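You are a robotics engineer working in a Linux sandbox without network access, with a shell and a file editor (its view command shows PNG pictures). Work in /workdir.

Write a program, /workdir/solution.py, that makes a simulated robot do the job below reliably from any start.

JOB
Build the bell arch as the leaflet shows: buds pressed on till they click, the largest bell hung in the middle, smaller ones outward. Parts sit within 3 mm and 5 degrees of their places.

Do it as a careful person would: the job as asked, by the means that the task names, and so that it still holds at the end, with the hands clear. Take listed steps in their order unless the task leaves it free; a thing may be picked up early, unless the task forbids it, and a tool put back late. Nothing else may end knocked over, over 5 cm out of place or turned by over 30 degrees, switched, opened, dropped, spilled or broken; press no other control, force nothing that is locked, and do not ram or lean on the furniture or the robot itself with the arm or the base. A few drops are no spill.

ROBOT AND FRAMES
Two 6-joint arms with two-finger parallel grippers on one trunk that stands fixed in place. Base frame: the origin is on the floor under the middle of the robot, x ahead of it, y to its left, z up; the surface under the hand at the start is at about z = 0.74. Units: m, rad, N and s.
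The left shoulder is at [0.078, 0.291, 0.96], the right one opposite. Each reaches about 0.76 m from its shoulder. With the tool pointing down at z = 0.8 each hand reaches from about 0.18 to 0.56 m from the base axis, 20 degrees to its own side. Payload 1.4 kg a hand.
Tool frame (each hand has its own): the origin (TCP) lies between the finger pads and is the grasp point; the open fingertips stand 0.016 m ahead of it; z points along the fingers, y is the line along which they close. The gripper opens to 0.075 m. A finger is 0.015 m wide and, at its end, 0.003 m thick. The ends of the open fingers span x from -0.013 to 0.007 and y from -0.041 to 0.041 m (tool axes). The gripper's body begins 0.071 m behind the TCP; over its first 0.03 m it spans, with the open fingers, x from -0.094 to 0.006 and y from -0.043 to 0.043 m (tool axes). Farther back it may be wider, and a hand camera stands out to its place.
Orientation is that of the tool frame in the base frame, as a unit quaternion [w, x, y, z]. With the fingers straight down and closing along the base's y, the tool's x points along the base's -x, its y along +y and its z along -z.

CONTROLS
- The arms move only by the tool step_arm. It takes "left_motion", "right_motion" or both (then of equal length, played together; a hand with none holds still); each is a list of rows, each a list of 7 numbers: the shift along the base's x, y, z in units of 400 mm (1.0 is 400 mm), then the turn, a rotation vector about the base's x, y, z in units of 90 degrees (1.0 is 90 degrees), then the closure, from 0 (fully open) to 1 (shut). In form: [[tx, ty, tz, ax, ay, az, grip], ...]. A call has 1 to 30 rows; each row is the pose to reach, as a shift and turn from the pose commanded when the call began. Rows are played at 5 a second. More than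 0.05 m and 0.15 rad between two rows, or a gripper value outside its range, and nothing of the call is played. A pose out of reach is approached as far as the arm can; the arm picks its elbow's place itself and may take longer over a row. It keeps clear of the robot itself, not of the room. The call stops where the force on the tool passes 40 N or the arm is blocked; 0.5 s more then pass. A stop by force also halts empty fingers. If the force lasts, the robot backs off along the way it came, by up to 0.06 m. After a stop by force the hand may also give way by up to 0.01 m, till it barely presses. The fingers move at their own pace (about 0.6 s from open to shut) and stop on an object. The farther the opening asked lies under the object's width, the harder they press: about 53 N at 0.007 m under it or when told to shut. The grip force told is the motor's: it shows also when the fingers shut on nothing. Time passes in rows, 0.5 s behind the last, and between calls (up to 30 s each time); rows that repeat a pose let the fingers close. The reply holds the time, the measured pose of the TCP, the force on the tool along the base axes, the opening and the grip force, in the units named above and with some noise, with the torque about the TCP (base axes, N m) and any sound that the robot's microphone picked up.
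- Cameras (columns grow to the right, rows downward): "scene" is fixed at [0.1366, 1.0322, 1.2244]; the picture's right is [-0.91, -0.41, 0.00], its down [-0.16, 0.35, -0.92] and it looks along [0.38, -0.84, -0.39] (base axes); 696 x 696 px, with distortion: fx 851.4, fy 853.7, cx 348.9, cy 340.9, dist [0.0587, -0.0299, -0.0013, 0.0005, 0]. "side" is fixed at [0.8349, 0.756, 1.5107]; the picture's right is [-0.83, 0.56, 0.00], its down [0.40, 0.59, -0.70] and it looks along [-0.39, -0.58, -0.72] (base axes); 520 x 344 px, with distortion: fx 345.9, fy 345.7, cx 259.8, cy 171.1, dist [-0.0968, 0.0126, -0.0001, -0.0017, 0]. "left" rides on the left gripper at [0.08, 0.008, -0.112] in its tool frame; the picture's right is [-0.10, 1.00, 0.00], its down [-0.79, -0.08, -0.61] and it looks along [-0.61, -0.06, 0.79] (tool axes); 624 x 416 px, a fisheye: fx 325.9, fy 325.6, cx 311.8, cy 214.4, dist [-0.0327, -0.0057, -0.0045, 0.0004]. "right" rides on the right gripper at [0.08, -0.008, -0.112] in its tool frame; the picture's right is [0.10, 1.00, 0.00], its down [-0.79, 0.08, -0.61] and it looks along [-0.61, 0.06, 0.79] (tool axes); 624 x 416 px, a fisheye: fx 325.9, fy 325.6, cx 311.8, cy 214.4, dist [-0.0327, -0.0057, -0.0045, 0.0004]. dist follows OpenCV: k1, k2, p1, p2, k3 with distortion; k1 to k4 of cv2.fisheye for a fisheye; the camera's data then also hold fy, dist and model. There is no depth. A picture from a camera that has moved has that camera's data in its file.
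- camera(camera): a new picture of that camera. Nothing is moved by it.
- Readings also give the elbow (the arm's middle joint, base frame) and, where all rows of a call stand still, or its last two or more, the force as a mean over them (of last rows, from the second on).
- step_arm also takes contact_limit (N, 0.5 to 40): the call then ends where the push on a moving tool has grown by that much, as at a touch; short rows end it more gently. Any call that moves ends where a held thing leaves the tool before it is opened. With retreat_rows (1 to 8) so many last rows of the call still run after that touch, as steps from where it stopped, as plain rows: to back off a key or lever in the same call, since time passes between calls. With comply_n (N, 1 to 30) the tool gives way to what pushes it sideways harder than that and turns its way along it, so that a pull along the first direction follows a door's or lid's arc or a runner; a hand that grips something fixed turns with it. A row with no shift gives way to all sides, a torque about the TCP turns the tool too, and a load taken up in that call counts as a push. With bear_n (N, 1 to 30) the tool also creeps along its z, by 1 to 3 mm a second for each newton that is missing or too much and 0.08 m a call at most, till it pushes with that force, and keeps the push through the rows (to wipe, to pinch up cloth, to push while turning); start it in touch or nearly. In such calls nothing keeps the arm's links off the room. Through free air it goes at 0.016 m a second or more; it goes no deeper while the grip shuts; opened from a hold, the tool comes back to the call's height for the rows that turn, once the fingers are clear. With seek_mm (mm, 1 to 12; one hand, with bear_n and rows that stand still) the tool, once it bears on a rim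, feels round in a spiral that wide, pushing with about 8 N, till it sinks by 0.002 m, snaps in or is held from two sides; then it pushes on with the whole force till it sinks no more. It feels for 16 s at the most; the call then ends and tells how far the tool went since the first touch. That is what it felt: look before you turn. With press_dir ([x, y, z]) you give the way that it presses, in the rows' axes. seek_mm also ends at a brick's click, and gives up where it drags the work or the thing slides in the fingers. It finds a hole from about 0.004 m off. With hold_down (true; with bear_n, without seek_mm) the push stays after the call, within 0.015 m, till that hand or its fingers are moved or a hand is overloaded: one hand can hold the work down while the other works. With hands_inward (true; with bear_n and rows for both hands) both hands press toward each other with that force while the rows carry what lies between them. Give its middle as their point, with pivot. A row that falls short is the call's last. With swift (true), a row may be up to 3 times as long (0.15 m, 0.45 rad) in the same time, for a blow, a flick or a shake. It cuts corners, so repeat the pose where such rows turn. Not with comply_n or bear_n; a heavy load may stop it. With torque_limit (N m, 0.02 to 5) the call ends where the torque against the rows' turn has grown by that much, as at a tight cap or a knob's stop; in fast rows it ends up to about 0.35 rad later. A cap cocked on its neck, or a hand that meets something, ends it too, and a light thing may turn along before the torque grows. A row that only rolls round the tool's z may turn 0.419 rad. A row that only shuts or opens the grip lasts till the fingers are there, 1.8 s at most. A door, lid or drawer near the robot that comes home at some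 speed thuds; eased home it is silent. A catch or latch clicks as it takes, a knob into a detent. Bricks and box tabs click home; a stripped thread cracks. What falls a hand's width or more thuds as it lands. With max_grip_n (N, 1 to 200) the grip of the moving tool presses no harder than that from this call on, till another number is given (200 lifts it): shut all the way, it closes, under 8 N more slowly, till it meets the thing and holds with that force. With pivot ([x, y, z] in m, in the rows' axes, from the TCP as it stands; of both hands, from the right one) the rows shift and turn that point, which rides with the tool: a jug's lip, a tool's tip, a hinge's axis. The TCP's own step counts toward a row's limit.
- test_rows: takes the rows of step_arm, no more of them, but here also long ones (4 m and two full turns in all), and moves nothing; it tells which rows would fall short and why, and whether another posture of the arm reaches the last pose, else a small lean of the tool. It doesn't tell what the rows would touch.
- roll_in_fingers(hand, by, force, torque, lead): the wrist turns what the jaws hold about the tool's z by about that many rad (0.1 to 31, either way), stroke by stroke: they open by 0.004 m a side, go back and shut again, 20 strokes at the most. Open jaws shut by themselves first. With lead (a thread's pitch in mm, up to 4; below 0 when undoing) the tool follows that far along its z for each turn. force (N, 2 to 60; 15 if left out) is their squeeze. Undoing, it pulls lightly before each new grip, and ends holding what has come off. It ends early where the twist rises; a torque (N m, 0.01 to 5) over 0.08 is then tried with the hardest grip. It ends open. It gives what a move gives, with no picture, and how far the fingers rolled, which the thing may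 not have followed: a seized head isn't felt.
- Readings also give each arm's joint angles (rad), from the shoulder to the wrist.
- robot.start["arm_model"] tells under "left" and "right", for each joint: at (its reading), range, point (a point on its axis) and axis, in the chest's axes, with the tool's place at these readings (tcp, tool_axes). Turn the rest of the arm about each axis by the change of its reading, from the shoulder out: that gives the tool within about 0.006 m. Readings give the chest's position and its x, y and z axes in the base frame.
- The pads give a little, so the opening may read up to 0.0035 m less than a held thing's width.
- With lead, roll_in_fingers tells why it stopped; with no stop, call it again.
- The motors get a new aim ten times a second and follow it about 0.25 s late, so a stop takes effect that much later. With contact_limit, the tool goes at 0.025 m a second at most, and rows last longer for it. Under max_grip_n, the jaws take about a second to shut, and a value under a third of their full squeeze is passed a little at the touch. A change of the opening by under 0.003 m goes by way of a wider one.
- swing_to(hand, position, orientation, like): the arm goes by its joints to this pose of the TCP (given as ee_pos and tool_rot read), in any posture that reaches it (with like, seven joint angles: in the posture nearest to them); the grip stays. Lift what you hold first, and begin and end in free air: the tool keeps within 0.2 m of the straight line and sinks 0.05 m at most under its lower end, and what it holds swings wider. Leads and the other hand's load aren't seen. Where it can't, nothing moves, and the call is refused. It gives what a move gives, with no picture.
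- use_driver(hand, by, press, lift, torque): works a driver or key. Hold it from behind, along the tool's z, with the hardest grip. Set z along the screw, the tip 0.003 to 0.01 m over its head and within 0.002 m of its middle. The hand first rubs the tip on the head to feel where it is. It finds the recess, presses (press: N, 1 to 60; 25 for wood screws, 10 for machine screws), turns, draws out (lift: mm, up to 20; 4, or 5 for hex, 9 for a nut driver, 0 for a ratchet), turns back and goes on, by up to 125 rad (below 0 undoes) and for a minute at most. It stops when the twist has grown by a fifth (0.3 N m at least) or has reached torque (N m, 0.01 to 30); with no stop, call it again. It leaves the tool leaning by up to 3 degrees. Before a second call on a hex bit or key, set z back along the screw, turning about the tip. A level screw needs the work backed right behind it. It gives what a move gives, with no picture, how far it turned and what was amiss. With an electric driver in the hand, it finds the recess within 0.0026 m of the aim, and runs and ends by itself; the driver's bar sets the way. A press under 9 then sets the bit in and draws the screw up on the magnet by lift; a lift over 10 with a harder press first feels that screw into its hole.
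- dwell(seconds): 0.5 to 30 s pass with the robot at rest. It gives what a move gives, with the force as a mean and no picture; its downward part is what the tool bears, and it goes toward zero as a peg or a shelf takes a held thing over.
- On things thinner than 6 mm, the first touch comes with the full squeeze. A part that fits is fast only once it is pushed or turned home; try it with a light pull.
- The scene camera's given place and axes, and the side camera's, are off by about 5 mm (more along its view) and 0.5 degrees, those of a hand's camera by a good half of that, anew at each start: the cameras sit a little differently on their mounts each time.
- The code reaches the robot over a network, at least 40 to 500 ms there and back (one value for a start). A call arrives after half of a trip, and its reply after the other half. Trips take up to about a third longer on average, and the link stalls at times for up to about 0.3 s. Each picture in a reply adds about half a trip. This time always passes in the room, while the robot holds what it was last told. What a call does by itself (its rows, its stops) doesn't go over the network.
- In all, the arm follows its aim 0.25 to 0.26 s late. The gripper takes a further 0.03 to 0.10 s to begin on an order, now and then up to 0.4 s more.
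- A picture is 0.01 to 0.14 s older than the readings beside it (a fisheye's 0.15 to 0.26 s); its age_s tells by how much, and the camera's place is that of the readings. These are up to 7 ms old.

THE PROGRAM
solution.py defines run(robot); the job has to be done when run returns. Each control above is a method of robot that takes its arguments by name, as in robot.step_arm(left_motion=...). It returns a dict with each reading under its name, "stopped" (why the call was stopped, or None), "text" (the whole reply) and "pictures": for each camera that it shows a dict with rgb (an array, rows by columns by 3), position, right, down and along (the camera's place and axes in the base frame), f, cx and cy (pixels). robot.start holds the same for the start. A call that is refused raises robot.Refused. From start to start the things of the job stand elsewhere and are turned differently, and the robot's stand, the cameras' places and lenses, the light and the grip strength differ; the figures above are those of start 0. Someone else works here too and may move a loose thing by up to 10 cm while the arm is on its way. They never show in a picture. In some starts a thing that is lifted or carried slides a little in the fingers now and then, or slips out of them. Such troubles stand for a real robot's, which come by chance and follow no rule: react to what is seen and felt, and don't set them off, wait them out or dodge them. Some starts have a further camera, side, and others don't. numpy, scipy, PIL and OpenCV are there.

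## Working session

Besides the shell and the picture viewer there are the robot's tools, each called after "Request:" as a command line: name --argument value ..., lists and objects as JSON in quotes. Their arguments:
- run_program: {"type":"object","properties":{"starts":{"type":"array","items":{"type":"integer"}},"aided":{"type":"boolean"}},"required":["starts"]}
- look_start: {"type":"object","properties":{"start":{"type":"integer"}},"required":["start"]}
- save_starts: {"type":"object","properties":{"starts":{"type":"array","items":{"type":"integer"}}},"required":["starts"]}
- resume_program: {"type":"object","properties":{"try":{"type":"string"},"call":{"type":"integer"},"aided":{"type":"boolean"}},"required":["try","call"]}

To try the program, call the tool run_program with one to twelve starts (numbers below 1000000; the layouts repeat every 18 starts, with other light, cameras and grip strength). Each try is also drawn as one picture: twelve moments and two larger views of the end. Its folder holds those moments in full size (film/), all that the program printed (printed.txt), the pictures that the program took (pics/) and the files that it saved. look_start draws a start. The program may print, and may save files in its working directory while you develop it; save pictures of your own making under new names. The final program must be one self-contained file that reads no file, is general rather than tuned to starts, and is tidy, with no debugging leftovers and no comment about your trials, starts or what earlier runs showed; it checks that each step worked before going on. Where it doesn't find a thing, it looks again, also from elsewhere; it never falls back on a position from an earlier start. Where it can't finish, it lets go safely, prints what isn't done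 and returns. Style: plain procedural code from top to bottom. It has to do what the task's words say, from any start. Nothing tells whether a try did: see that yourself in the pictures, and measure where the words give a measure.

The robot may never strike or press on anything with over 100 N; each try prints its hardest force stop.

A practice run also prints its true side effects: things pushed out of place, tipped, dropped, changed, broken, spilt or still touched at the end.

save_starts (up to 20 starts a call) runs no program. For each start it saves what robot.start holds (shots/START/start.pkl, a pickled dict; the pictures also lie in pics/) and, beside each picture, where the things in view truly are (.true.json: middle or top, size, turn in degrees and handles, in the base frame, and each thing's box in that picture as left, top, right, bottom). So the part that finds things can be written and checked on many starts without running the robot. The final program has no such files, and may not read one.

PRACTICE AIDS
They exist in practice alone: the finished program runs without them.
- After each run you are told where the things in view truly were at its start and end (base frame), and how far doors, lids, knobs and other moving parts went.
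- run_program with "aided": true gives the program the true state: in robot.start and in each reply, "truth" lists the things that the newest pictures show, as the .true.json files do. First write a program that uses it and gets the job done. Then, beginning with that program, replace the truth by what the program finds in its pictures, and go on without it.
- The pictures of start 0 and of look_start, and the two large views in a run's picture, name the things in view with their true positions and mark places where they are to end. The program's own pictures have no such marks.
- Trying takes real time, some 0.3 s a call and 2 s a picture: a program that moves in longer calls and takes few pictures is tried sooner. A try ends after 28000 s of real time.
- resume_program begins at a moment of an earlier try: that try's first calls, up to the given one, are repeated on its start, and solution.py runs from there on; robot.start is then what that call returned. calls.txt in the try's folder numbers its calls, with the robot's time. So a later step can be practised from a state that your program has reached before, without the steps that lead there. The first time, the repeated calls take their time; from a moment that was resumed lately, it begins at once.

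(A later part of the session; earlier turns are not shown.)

```bash
cd /workdir && wc -l src/*.py && ls runs | tail -30
```

```text
[ctx5 13:20] skills/main rewritten (confirm, is_down, find_arch, set_upright/nudge_crest). run 009 = first run of these, aided
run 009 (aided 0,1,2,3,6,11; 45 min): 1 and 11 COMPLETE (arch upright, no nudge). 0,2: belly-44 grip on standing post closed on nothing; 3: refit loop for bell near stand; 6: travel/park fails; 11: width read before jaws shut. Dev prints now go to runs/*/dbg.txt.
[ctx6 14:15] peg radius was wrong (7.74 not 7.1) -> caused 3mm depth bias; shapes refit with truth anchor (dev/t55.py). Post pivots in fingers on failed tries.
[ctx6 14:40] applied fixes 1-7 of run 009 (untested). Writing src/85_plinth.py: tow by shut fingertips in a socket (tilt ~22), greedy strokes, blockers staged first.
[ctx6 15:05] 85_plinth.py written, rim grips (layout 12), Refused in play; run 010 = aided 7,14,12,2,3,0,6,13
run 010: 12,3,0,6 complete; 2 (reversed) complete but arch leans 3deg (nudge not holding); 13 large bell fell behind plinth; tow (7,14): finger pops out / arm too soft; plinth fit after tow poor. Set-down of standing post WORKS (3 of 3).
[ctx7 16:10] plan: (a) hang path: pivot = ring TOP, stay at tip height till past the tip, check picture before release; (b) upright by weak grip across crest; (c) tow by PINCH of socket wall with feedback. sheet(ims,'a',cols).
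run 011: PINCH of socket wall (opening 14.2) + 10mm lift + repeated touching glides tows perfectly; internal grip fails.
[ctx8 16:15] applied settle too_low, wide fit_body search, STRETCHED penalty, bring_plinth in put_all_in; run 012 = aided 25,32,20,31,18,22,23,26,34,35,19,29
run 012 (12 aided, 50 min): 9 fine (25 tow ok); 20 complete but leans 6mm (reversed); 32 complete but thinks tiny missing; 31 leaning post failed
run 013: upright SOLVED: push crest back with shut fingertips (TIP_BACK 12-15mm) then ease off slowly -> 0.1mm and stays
   152 src/10_geometry.py
    23 src/15_sizes.py
   179 src/20_shapes.py
   127 src/30_paths.py
   215 src/40_fit.py
   183 src/50_arm.py
   100 src/60_look.py
   264 src/65_find.py
   283 src/70_plan.py
    90 src/75_search.py
   419 src/80_skills.py
   141 src/85_plinth.py
    75 src/90_main.py
  2251 total
008_start9
009_start0
009_start1
009_start11
009_start2
009_start3
009_start6
010_start0
010_start12
010_start13
010_start14
010_start2
010_start3
010_start6
010_start7
011_start14
012_start18
012_start19
012_start20
012_start22
012_start23
012_start25
012_start26
012_start29
012_start31
012_start32
012_start34
012_start35
013_start22
014_start20
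```

```bash
cd /workdir && cat src/10_geometry.py src/15_sizes.py src/20_shapes.py src/30_paths.py
```

```text
from itertools import combinations
from types import SimpleNamespace

import cv2
import numpy as np
from scipy.spatial.transform import Rotation

HANDS = ("left", "right")
SIDE = {"left": 1.0, "right": -1.0}
UP = np.array([0.0, 0.0, 1.0])
MM = 0.001
DEG = np.pi / 180


# ---------------------------------------------------------------- frames

def turn(axis, angle):
    """Rotation matrices about the x, y or z axis (0, 1, 2) for an array of angles."""
    angle = np.asarray(angle, float)
    i, j = (axis + 1) % 3, (axis + 2) % 3
    R = np.zeros(angle.shape + (3, 3))
    R[..., axis, axis] = 1
    R[..., i, i] = R[..., j, j] = np.cos(angle)
    R[..., j, i] = np.sin(angle)
    R[..., i, j] = -np.sin(angle)
    return R


def frame(R=np.eye(3), p=(0.0, 0.0, 0.0)):
    R, p = np.asarray(R, float), np.asarray(p, float)
    T = np.zeros(np.broadcast_shapes(R.shape[:-2], p.shape[:-1]) + (4, 4))
    T[..., :3, :3], T[..., :3, 3], T[..., 3, 3] = R, p, 1
    return T


def inverse(T):
    return np.linalg.inv(T)


def apply(T, points):
    return np.asarray(points, float) @ T[:3, :3].T + T[:3, 3]


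def shifted(T, by):
    T = T.copy()
    T[..., :3, 3] += by
    return T


def unit(v):
    v = np.asarray(v, float)
    return v / (np.linalg.norm(v, axis=-1, keepdims=True) + 1e-12)


def rotation(vector):
    return Rotation.from_rotvec(vector).as_matrix()


def rotvec(R):
    return Rotation.from_matrix(R).as_rotvec()


def wrap(angle, period=2 * np.pi):
    return (angle + period / 2) % period - period / 2


def yaw_of(T):
    return np.arctan2(T[1, 0], T[0, 0])


def flat_frame(x, y, z, yaw):
    return frame(turn(2, yaw), (x, y, z))


def blend(A, B, share):
    """Poses between A and B, for an array of shares."""
    share = np.asarray(share, float)[:, None]
    R = rotation(share * rotvec(B[:3, :3] @ A[:3, :3].T)) @ A[:3, :3]
    return frame(R, A[:3, 3] + share * (B[:3, 3] - A[:3, 3]))


# ---------------------------------------------------------------- kinematics

TOOL_DOWN = np.diag([-1.0, 1.0, -1.0])
WRIST_TO_TCP = np.array([0.044, 0.0, 0.1663])
JOINT_LOW = np.array([-2.2, -1.53, 0.3, -1.53, -1.53, -2.05])
JOINT_HIGH = np.array([2.2, 2.05, 3.0, 1.53, 1.53, 2.05])


def arm_base(hand):
    return frame(p=(0.06, 0.3 * SIDE[hand], 0.96))


def links(base, q):
    """Shoulder, elbow, fourth joint and wrist, the axes of the fourth link, and the tool's pose."""
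    q = np.asarray(q, float)
    A = base[:3, :3] @ turn(2, q[..., 0])
    shoulder = base[:3, 3] + A @ [0.02, 0, 0]
    elbow = shoulder + A @ turn(1, q[..., 1]) @ [0, 0, 0.264]
    fourth = elbow + A @ turn(1, q[..., 1] + q[..., 2] - np.pi / 2) @ [0.245, 0, 0.06]
    B = A @ turn(1, q[..., 1] + q[..., 2] + q[..., 3] - np.pi)
    wrist = fourth + B @ [0, 0, -0.074]
    R = B @ turn(0, q[..., 4]) @ turn(2, q[..., 5]) @ TOOL_DOWN
    return shoulder, elbow, fourth, wrist, B, frame(R, wrist + R @ WRIST_TO_TCP)


def tool_pose(base, q):
    return links(base, q)[-1]


def solve_joints(base, T):
    """Joint angles for an array of tool poses; NaN where the arm is too short."""
    T = inverse(base) @ T
    R = T[..., :3, :3]
    w = T[..., :3, 3] - R @ WRIST_TO_TCP
    heading = np.arctan2(w[..., 1], w[..., 0])
    M = turn(2, -heading) @ R @ TOOL_DOWN
    pitch = np.arctan2(M[..., 0, 2], M[..., 2, 2])
    out = np.hypot(w[..., 0], w[..., 1]) - 0.02 + 0.074 * np.sin(pitch)
    up = w[..., 2] + 0.074 * np.cos(pitch)
    upper, fore = 0.264, np.hypot(0.245, 0.06)
    cosine = (out ** 2 + up ** 2 - upper ** 2 - fore ** 2) / (2 * upper * fore)
    bend = np.arccos(np.where(np.abs(cosine) <= 1, cosine, np.nan))
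    lean = np.arctan2(out, up) - np.arctan2(fore * np.sin(bend), upper + fore * np.cos(bend))
    elbow = bend + np.arctan2(0.06, 0.245)
    return np.stack([heading, lean, elbow, pitch + np.pi - lean - elbow,
                     np.arcsin(np.clip(-M[..., 1, 2], -1, 1)), np.arctan2(M[..., 1, 0], M[..., 1, 1])], -1)


def joint_room(arm, q):
    """How far the tightest joint is from its end; negative where the pose is out of reach."""
    low, high = JOINT_LOW + np.maximum(arm.offsets, 0), JOINT_HIGH + np.minimum(arm.offsets, 0)
    return np.nan_to_num(np.minimum(q - low, high - q).min(-1), nan=-1.0)


def tool_axes(yaw, tilt, roll=0.0):
    """Tool axes: heading yaw, fingers tilted forward from straight down, then rolled about themselves."""
    return turn(2, yaw) @ turn(1, -np.asarray(tilt, float)) @ turn(2, roll) @ TOOL_DOWN


def gravity_torques(q):
    """Rough torques of the arm's own weight about its joints."""
    shoulder, elbow, fourth, wrist, B, T = links(frame(), q)
    side = turn(2, q[0])[:, 1]
    joints = [(shoulder, side), (elbow, side), (fourth, side), (wrist, B[:, 0])]
    masses = [(1.2, (shoulder + elbow) / 2), (1.0, (elbow + fourth) / 2), (0.45, (fourth + wrist) / 2),
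              (1.1, wrist + 0.06 * T[:3, 2])]
    torques = np.zeros(6)
    for j, (point, axis) in enumerate(joints):
        moment = sum(mass * (centre - point) for mass, centre in masses[j:])
        torques[j + 1] = 9.81 * (moment[0] * axis[1] - moment[1] * axis[0])
    return torques


# ---------------------------------------------------------------- sizes of the kit (in mm)

BELLS = {"large": (21.5, 61), "medium": (18, 55.2), "small": (15, 50), "tiny": (12, 44.9)}
BELL_SKIRT = [(1, 0), (0.912, 0.1), (0.802, 0.28), (0.72, 0.5), (0.649, 0.72), (0.508, 0.85), (0.305, 0.95)]
BELL_HEAD, BELL_NECK, RING_RADIUS, RING_WIRE = 23.6, 3.7, 9.5, 1.77
BUD_PROFILE = [(0, 0), (10.7, 0), (10.7, 12.5), (6.6, 15.2), (10.2, 21.1), (8.9, 28), (2.9, 35.4), (1, 41), (0, 41)]
POST_PROFILE = [(0, 0), (7.75, 0), (7.75, 19.3), (14.7, 19.3), (15, 29), (9.9, 33.4), (12.9, 45.5), (13.2, 55.7), (9.9, 88), (8.7, 117),
                (12.8, 122), (8.6, 127.6), (13.4, 135.7), (14, 144.4), (4.8, 144.4), (4.7, 176.4), (3.5, 178.5), (0, 178.5)]
POST_BAND = (19.4, 27.5)
PLINTH_STEP, PLINTH_TOP, SOCKET_X, SOCKET_RADIUS, SPAN = 13.4, (85.8, 375.6), 18.0, 8.1, 165.0
BAR, BORE_RADIUS, CREST_X = (21.8, 21.7), 5.2, (2.7, 10.0)
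CREST = [(0, 63.3), (10, 58.2), (20.4, 53.4), (29.5, 47.7), (40.1, 40.4), (54.5, 43.2), (63.6, 42.1), (79.8, 39.7), (89.2, 34.1),
         (95.9, 30.6), (110.5, 34.4), (128.3, 30), (133.6, 25)]
HOOK, HOOK_PITCH, HOOK_WIRE = [(-11, 13.5), (-29.5, 13.5), (-38.5, 7.8), (-48.1, 14.9)], 43.0, 1.75
SHOULDER, HUNG_RING, ENTRY = 145.1, 10.5, {"post": 19.0, "lintel": 33.7, "bud": 12.0}
STEADY_TILT = {"bud": 18, "large": 30, "medium": 28, "small": 26, "tiny": 24}
LEAFLET, RIB = (420.0, 134.0, 265.0, 193.0), (-65.5, 100.0, 30.0, 10.0, 9.0)
TABLE_TOP, FELT_TOP, STAND = 0.74, 0.758, (324.0, 960.0, 805.0, 865.0)
FELT_HALF, CUP = (154.5, 424.7), (100.3, 260.2, 40.0, 12.6, 8.1)
FINGER_OUTER = [(6.4, 0, 16), (6.4, 2.63, 16), (6.4, 7.55, -10.9), (6.4, 18.8, -38), (6.4, 25, -50), (6.4, 25, -66)]
FINGER_INNER = [(6.4, 0, 16), (-4.5, 0, 16), (-14, 0, 6), (-28.9, 0.87, -10), (-44, 1.8, -28), (-92, 2, -48), (-92, 2, -66)]


# ---------------------------------------------------------------- shapes of the parts (in mm)
# A shape lists the edges that a camera can see of it and a grid of the space that it fills.
# Long things have y along their length and x away from the viewer; turned things have z as their axis.

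WOOD, BRASS, FELT, DARK, GREY, CREASE, PAPER = range(7)
X_AXIS, Y_AXIS = np.eye(3)[:2]


def along(points, step=1.0):
    """Points spaced along a polyline, with its direction at each."""
    points = np.asarray(points, float)
    spots, ways = [], []
    for a, b in zip(points[:-1], points[1:]):
        count = max(int(round(np.linalg.norm(b - a) / step)), 1)
        spots.append(a + (np.arange(count)[:, None] + 0.5) / count * (b - a))
        ways.append(np.tile(unit(b - a), (count, 1)))
    return np.vstack(spots), np.vstack(ways)


def edge(spots, ways, face_a, face_b, stuff, inner=CREASE, outward=None):
    """An edge between two faces. stuff lies inside it where it is an outline, inner where both faces show."""
    outward = np.add(face_a, face_b) if outward is None else outward
    columns = [np.broadcast_to(c, (len(spots), np.shape(c)[-1])) for c in (spots, ways, face_a, face_b, outward, [stuff, inner])]
    return {"edges": np.hstack(columns)}


def circle(radius, count):
    angle = np.arange(count) * 2 * np.pi / count
    out = np.c_[np.cos(angle), np.sin(angle), np.zeros(count)]
    return radius * out, out, np.cross(UP, out)


def lathe(profile, stuff):
    """A turned body from its (radius, height) corners."""
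    profile = np.array(profile, float)
    spots, ways = along(profile, 0.8)
    normals = unit(np.diff(profile, axis=0)[:, ::-1] * [1, -1])
    pieces = [{"cones": np.c_[spots, ways[:, 1], -ways[:, 0], np.full(len(spots), stuff)],
               "fills": [lambda p, grow: (np.hypot(p[..., 0], p[..., 1]) < np.interp(p[..., 2], *profile[1:-1, ::-1].T) + grow)
                         & (np.abs(p[..., 2] - profile[[0, -1], 1].mean()) < np.ptp(profile[:, 1]) / 2 + grow)]}]
    for (radius, height), a, b in zip(profile[1:-1], normals[:-1], normals[1:]):
        if a[0] * b[1] - a[1] * b[0] > 0:
            ring, out, way = circle(radius, int(7 * radius) + 6)
            pieces.append(edge(ring + height * UP, way, a[0] * out + a[1] * UP, b[0] * out + b[1] * UP, stuff,
                               CREASE if a @ b < 0.5 and stuff == WOOD else -1))
    return pieces


def wire(points, radius):
    spots, ways = along(points, 0.8)
    return [{"wires": np.c_[spots, ways, np.full(len(spots), radius)],
             "balls": np.c_[spots, np.full(len(spots), radius)]}]


def slab(front, back, top, bottom):
    """A wooden slab between two values of x, with a flat underside and an upper outline of (y, z) corners."""
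    top = np.array(top, float)
    corners = np.vstack([[top[0, 0], bottom], top, [top[-1, 0], bottom], [top[0, 0], bottom]])
    normals = np.c_[np.zeros(len(corners) - 1), unit(np.diff(corners, axis=0)[:, ::-1] * [-1, 1])]
    pieces = [{"fills": [lambda p, grow: (np.abs(p[..., 0] - (front + back) / 2) < (back - front) / 2 + grow)
                         & (np.abs(p[..., 1] - top[[0, -1], 0].mean()) < np.ptp(top[:, 0]) / 2 + grow)
                         & (p[..., 2] > bottom - 0.6) & (p[..., 2] < np.interp(p[..., 1], *top.T) + grow)]}]
    for k, normal in enumerate(normals):
        for x, face in ((front, -X_AXIS), (back, X_AXIS)):
            pieces.append(edge(*along([(x, *corners[k]), (x, *corners[k + 1])], 1.5), face, normal, WOOD))
        if normal @ normals[k - 1] < 0.3:
            pieces.append(edge(*along([(front, *corners[k]), (back, *corners[k])]), normal, normals[k - 1], WOOD))
    return pieces


def block(x, y, length_x, length_y, bottom, top):
    return slab(x - length_x / 2, x + length_x / 2, [(y - length_y / 2, top), (y + length_y / 2, top)], bottom)


def hole(centre, radius):
    ring, out, way = circle(radius, 48)
    return [edge(ring + centre, way, UP, UP, DARK, DARK, out)]


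def build(pieces, grid=True):
    shape = {}
    for key, width, lengths in (("edges", 17, [0, 1, 2]), ("cones", 5, [0, 1]), ("wires", 7, [0, 1, 2, 6])):
        shape[key] = np.vstack([np.zeros((0, width))] + [piece[key] for piece in pieces if key in piece])
        shape[key][:, lengths] *= MM
    if grid:
        spots = np.vstack([shape["edges"][:, :3], shape["wires"][:, :3]]) / MM
        low, high = np.floor(spots.min(0)) - 4, np.ceil(spots.max(0)) + 4
        cell = float(np.ceil((np.prod(high - low) / 3e6) ** 0.5))
        cells = np.stack(np.meshgrid(*[np.arange(a, b + 1, cell, dtype=np.float32) for a, b in zip(low, high)], indexing="ij"), -1)
        filled = np.zeros(cells.shape[:3], np.uint8)
        for level, grow in ((1, 1.5), (2, -0.9 * cell)):
            for piece in pieces:
                for fill in piece.get("fills", []):
                    filled[fill(cells, grow)] = level
                for ball in piece.get("balls", []):
                    near = tuple(slice(max(c - 4, 0), c + 5) for c in np.round((ball[:3] - low) / cell).astype(int))
                    filled[near][np.linalg.norm(cells[near] - ball[:3], axis=-1) < ball[3] + grow] = level
        shape.update(grid=filled, low=low * MM, high=high * MM, cell=cell * MM)
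        core = cells[filled == 2]
        shape["core"] = core[np.random.default_rng(0).integers(len(core), size=60)] * MM if len(core) else None
        shape["area"] = (len(core) * cell ** 3) ** (2 / 3)
    spots = np.vstack([shape["edges"][:, :3], shape["wires"][:, :3]]
                      + [circle(radius, 8)[0] + height * UP for radius, height in shape["cones"][::8, :2]])
    spacing = 0.006 + 0.03 * np.ptp(spots, axis=0).max()
    shape["spots"], shape["skin"] = spots, spots[np.unique(spots // spacing, axis=0, return_index=True)[1]]
    return shape


def bell_pieces(radius, height):
    body = height - BELL_HEAD
    skirt = [(radius * r, body * z) for r, z in BELL_SKIRT]
    ring = circle(RING_RADIUS, 36)[0][:, [2, 0, 1]] + (height - RING_RADIUS - RING_WIRE) * UP
    return (lathe([(0, 0)] + skirt + [(BELL_NECK, body), (BELL_NECK, body + 3.5), (0, body + 3.5)], BRASS)
            + wire(np.vstack([ring, ring[:1]]), RING_WIRE))


def post_pieces():
    pieces = lathe(POST_PROFILE, WOOD)
    for height, outward in ((POST_BAND[0], -UP), (POST_BAND[1], UP)):
        ring, out, way = circle(POST_PROFILE[3][0], 80)
        pieces.append(edge(ring + height * UP, way, out, out, BRASS, BRASS, outward))
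    return pieces


def plinth_pieces():
    return (block(0, 0, 99.7, 389.4, 0, PLINTH_STEP) + block(0, 0, *PLINTH_TOP, PLINTH_STEP, 35)
            + [piece for side in (-1, 1) for piece in hole((SOCKET_X, side * SPAN, 35), SOCKET_RADIUS)])


def lintel_pieces():
    crest = [(-y, z) for y, z in CREST[::-1]] + CREST[1:]
    pieces = block(0, 0, BAR[0], 370, 0, BAR[1]) + slab(*CREST_X, crest, BAR[1])
    for side in (-1, 1):
        pieces += hole((0, side * SPAN, BAR[1]), BORE_RADIUS)
    for k in range(-3, 4):
        pieces += wire([(x, k * HOOK_PITCH, z) for x, z in HOOK], HOOK_WIRE)
    return pieces


def board_pieces():
    x, y = FELT_HALF
    corners = np.array([(-x, -y, 0), (x, -y, 0), (x, y, 0), (-x, y, 0), (-x, -y, 0)])
    spots, ways = along(corners, 2.0)
    pieces = [edge(spots, ways, UP, UP, FELT, FELT, np.cross(ways, UP))]
    for side in (-1, 1):
        pieces += block(CUP[0], side * CUP[1], CUP[2], CUP[2], 0, CUP[3]) + hole((CUP[0], side * CUP[1], CUP[3]), CUP[4])
    return pieces


def leaflet_pieces():
    """The card that leans back from its front edge, which lies along y."""
    half, run, height = LEAFLET[0] / 2, LEAFLET[1], LEAFLET[2]
    spots, ways = along([(run, half, height), (0, half, 0), (0, -half, 0), (run, -half, height)], 4.0)
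    face = unit((-height, 0, run))
    return [edge(spots, ways, face, face, PAPER, PAPER, np.cross(ways, face)),
            {"fills": [lambda p, grow: (p[..., 0] > p[..., 2] * run / height + 2) & (np.abs(p[..., 1]) < half + grow)]}]


def finger_pieces(side):
    """One finger, its inner face at y = 0."""
    pieces = []
    for points, outward in ((FINGER_OUTER, (0.3, 1, 0.6)), (FINGER_INNER, (0, -1, 0.3))):
        corners, outward = np.array(points) * [1, side, 1], np.array(outward) * [1, side, 1]
        pieces += [edge(*along(corners[:-2]), X_AXIS, -X_AXIS, GREY, GREY, outward), edge(*along(corners[-3:]), UP, UP, -1, -1)]
    heights, thick = np.array(FINGER_OUTER)[:0:-1, [2, 1]].T
    depths, back = np.array(FINGER_INNER)[:0:-1, [2, 0]].T
    pieces.append({"fills": [lambda p, grow: (side * p[..., 1] > -grow) & (side * p[..., 1] < np.interp(p[..., 2], heights, thick) + grow)
                             & (p[..., 0] < 6.4 + grow) & (p[..., 0] > np.interp(p[..., 2], depths, back) - grow) & (p[..., 2] < 16 + grow)]})
    return pieces


def make_shapes():
    shapes = {kind: build(bell_pieces(*size)) for kind, size in BELLS.items()}
    shapes.update(post=build(post_pieces()), bud=build(lathe(BUD_PROFILE, BRASS)), plinth=build(plinth_pieces()),
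                  lintel=build(lintel_pieces()), board=build(board_pieces()), leaflet=build(leaflet_pieces()),
                  finger_a=build(finger_pieces(1)), finger_b=build(finger_pieces(-1)), stand=build(block(0, 0, *STAND)))
    return shapes


# ---------------------------------------------------------------- clearance and paths

def finger_balls():
    rows = [(13, (-2, 4), 3), (6, (-8, 3), 3.5), (-2, (-14, -5, 3), 4), (-15, (-27, -14, 0), 6),
            (-30, (-45, -30, -15, -2), 9), (-50, (-84, -65, -45, -25, -6), 12)]
    return np.array([(x, r, z, r) for z, xs, r in rows for x in xs]) * MM


FINGER_BALLS = finger_balls()
HAND_BALLS = np.array([(x, y, -82, 18) for x in (-79, -45, -10) for y in (-27, 0, 27)]
                      + [(-44, 0, z, 33) for z in (-110, -140, -170, -200)]
                      + [(x, 0, -120, 9) for x in (0, 15, 30, 45, 60)] + [(88, 0, -120, 21)]) * MM


def arm_balls(arm, q, opening, load=None):
    """Balls (x, y, z, radius) that cover the arm, for an array of postures. load: balls in the tool frame."""
    shoulder, elbow, fourth, wrist, B, T = links(arm.base, q)
    local = np.vstack([FINGER_BALLS, FINGER_BALLS * [1, -1, 1, 1], HAND_BALLS] + ([] if load is None else [load]))
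    spread = np.sign(local[:, 1]) * (np.arange(len(local)) < 2 * len(FINGER_BALLS)) * np.reshape(opening, (-1, 1)) / 2
    centres = [local[:, :3] @ T[:, :3, :3].transpose(0, 2, 1) + T[:, None, :3, 3] + spread[..., None] * T[:, None, :3, 1]]
    radii = [local[:, 3]]
    for a, b, shares, radius in ((shoulder, elbow, (0.6, 0.8, 1.0), 0.045), (elbow, fourth, (0.25, 0.5, 0.75, 1.0), 0.04),
                                 (wrist, wrist + B[:, :, 0], (0.07,), 0.043)):
        centres.append(a[:, None] + np.array(shares)[:, None] * (b - a)[:, None])
        radii.append(np.full(len(shares), radius))
    return np.concatenate(centres, 1), np.concatenate(radii)


def solid(T, centre, half, radius=0.0):
    """A box (three half sizes) or an upright cylinder (radius, half height), grown by radius and given in the frame T."""
    return T[:3, :3], apply(T, centre), np.asarray(half, float), radius


def gaps(centres, radii, solids, horizon=0.03):
    """The least distance, up to horizon, between any ball and any solid, for each posture."""
    least, radii = np.full(len(centres), horizon), np.broadcast_to(radii, centres.shape[1]).astype(np.float32)
    points = np.ascontiguousarray(centres.T, np.float32)
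    low, high = (points.min(2, initial=9) - radii - horizon).T, (points.max(2, initial=-9) + radii + horizon).T
    for R, centre, half, radius in solids:
        reach = np.abs(R) @ half[[0, -2, -1]] + radius
        near = np.all((centre + reach > low) & (centre - reach < high), 1)
        if near.any():
            x, y, z = np.abs(np.tensordot(np.float32(R.T), points[:, near] - np.float32(centre)[:, None, None], 1))
            out = np.array([x, y, z] if len(half) == 3 else [np.sqrt(x * x + y * y), z]) - np.float32(half)[:, None, None]
            distance = np.sqrt((np.maximum(out, 0) ** 2).sum(0)) + np.minimum(out.max(0), 0)
            least = np.minimum(least, (distance - radii[near, None]).min(0) - radius)
    return least


def fixed_solids(hand):
    """The robot's own stand and mast, and the foot of this arm."""
    base = frame()
    return [solid(base, (0, 0, 0.835), (0.162, 0.48, 0.03)),
            solid(base, (-0.07, 0, 1.2), (0, 0, 0.4), 0.05),
            solid(arm_base(hand), (0, 0, -0.04), (0, 0, 0.04), 0.05)]


def joint_line(a, b, step=0.03):
    count = int(np.ceil(np.abs((b - a) * [1.5, 1.5, 1.3, 0.9, 0.8, 0.5]).max() / step)) + 1
    return np.linspace(a, b, max(count, 2))


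def plan_path(arm, start, goal, solids, opening, load=None, margin=0.025):
    """Corner postures of a clear way from start to goal, or None. Near its ends it may pass as close as they lie."""
    ends = np.array([start, goal])
    end_room = np.minimum(gaps(*arm_balls(arm, ends, opening, load), solids) - 0.002, margin)
    end_tcp = tool_pose(arm.base, ends)[:, :3, 3]

    def free(a, b):
        q = joint_line(a, b)
        away = np.linalg.norm(tool_pose(arm.base, q)[:, None, :3, 3] - end_tcp, axis=-1)
        need = np.minimum((end_room + 0.25 * away).min(1), margin)
        return np.all(gaps(*arm_balls(arm, q, opening, load), solids) >= need)

    def raised(q):
        T = tool_pose(arm.base, q)
        inward = unit((arm.base - T)[:3, 3] * [1, 1, 0])
        shifts = [h * UP + back * inward for h in (0.06, 0.12, 0.2) for back in (0.0, 0.07)]
        options = solve_joints(arm.base, np.array([shifted(T, s) for s in shifts]))
        return [q] + [o for o in options if joint_room(arm, o) > 0 and free(q, o)]

    if free(start, goal):
        return [start, goal]
    pairs = sorted(((a, b) for bs in [raised(goal)] for a in raised(start) for b in bs),
                   key=lambda ab: np.abs(ab[0] - start).sum() + np.abs(ab[0] - ab[1]).sum() + np.abs(ab[1] - goal).sum())
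    for a, b in pairs:
        if free(a, b):
            return [start, a, b, goal]
    rng = np.random.default_rng(0)
    trees = [[[start]] + [[start, a] for a, _ in pairs[-1:]], [[goal]] + [[goal, b] for _, b in pairs[-1:]]]
    low, high = [-1.4, -0.7, 0.7, 0.0, -0.9, -1.9], [1.4, 0.9, 2.1, 1.5, 0.9, 1.9]
    for attempt in range(500):
        grow, other = trees[attempt % 2], trees[1 - attempt % 2]
        aim = rng.uniform(low, high)
        branch = min(grow, key=lambda way: np.linalg.norm(way[-1] - aim))
        aim = branch[-1] + (aim - branch[-1]) * rng.uniform(0.1, 0.6)
        if not free(branch[-1], aim):
            continue
        grow.append(branch + [aim])
        meet = min(other, key=lambda way: np.linalg.norm(way[-1] - aim))
        if free(aim, meet[-1]):
            way = (grow[-1] + meet[::-1])[::1 - 2 * (attempt % 2)]
            short = [0]
            while short[-1] < len(way) - 1:
                short.append(next(k for k in range(len(way) - 1, short[-1], -1)
                                  if k == short[-1] + 1 or free(way[short[-1]], way[k])))
            return [way[k] for k in short]
    return None


def timed(arm, corners, speed=1.0):
    """One posture for each row along the corners, slower at every corner."""
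    rows = []
    for a, b in zip(corners[:-1], corners[1:]):
        if np.abs(b - a).max() < 1e-6:
            continue
        q = joint_line(a, b)
        T = tool_pose(arm.base, q)
        shift = np.linalg.norm(np.diff(T[:, :3, 3], axis=0), axis=1)
        swing = np.linalg.norm(rotvec(T[1:, :3, :3] @ T[:-1, :3, :3].transpose(0, 2, 1)), axis=1)
        length = np.r_[0, np.cumsum(np.maximum(np.maximum(shift / 0.042, swing / 0.135), np.abs(q[1] - q[0]).max() / 0.16))]
        steps = np.r_[0.5, np.ones(max(int(np.ceil(length[-1] / speed - 1)), 0)), 0.5]
        share = np.interp(np.cumsum(steps) / steps.sum() * length[-1], length, np.linspace(0, 1, len(q)))
        rows += list(a + share[:, None] * (b - a)) + [b]
    return rows
```

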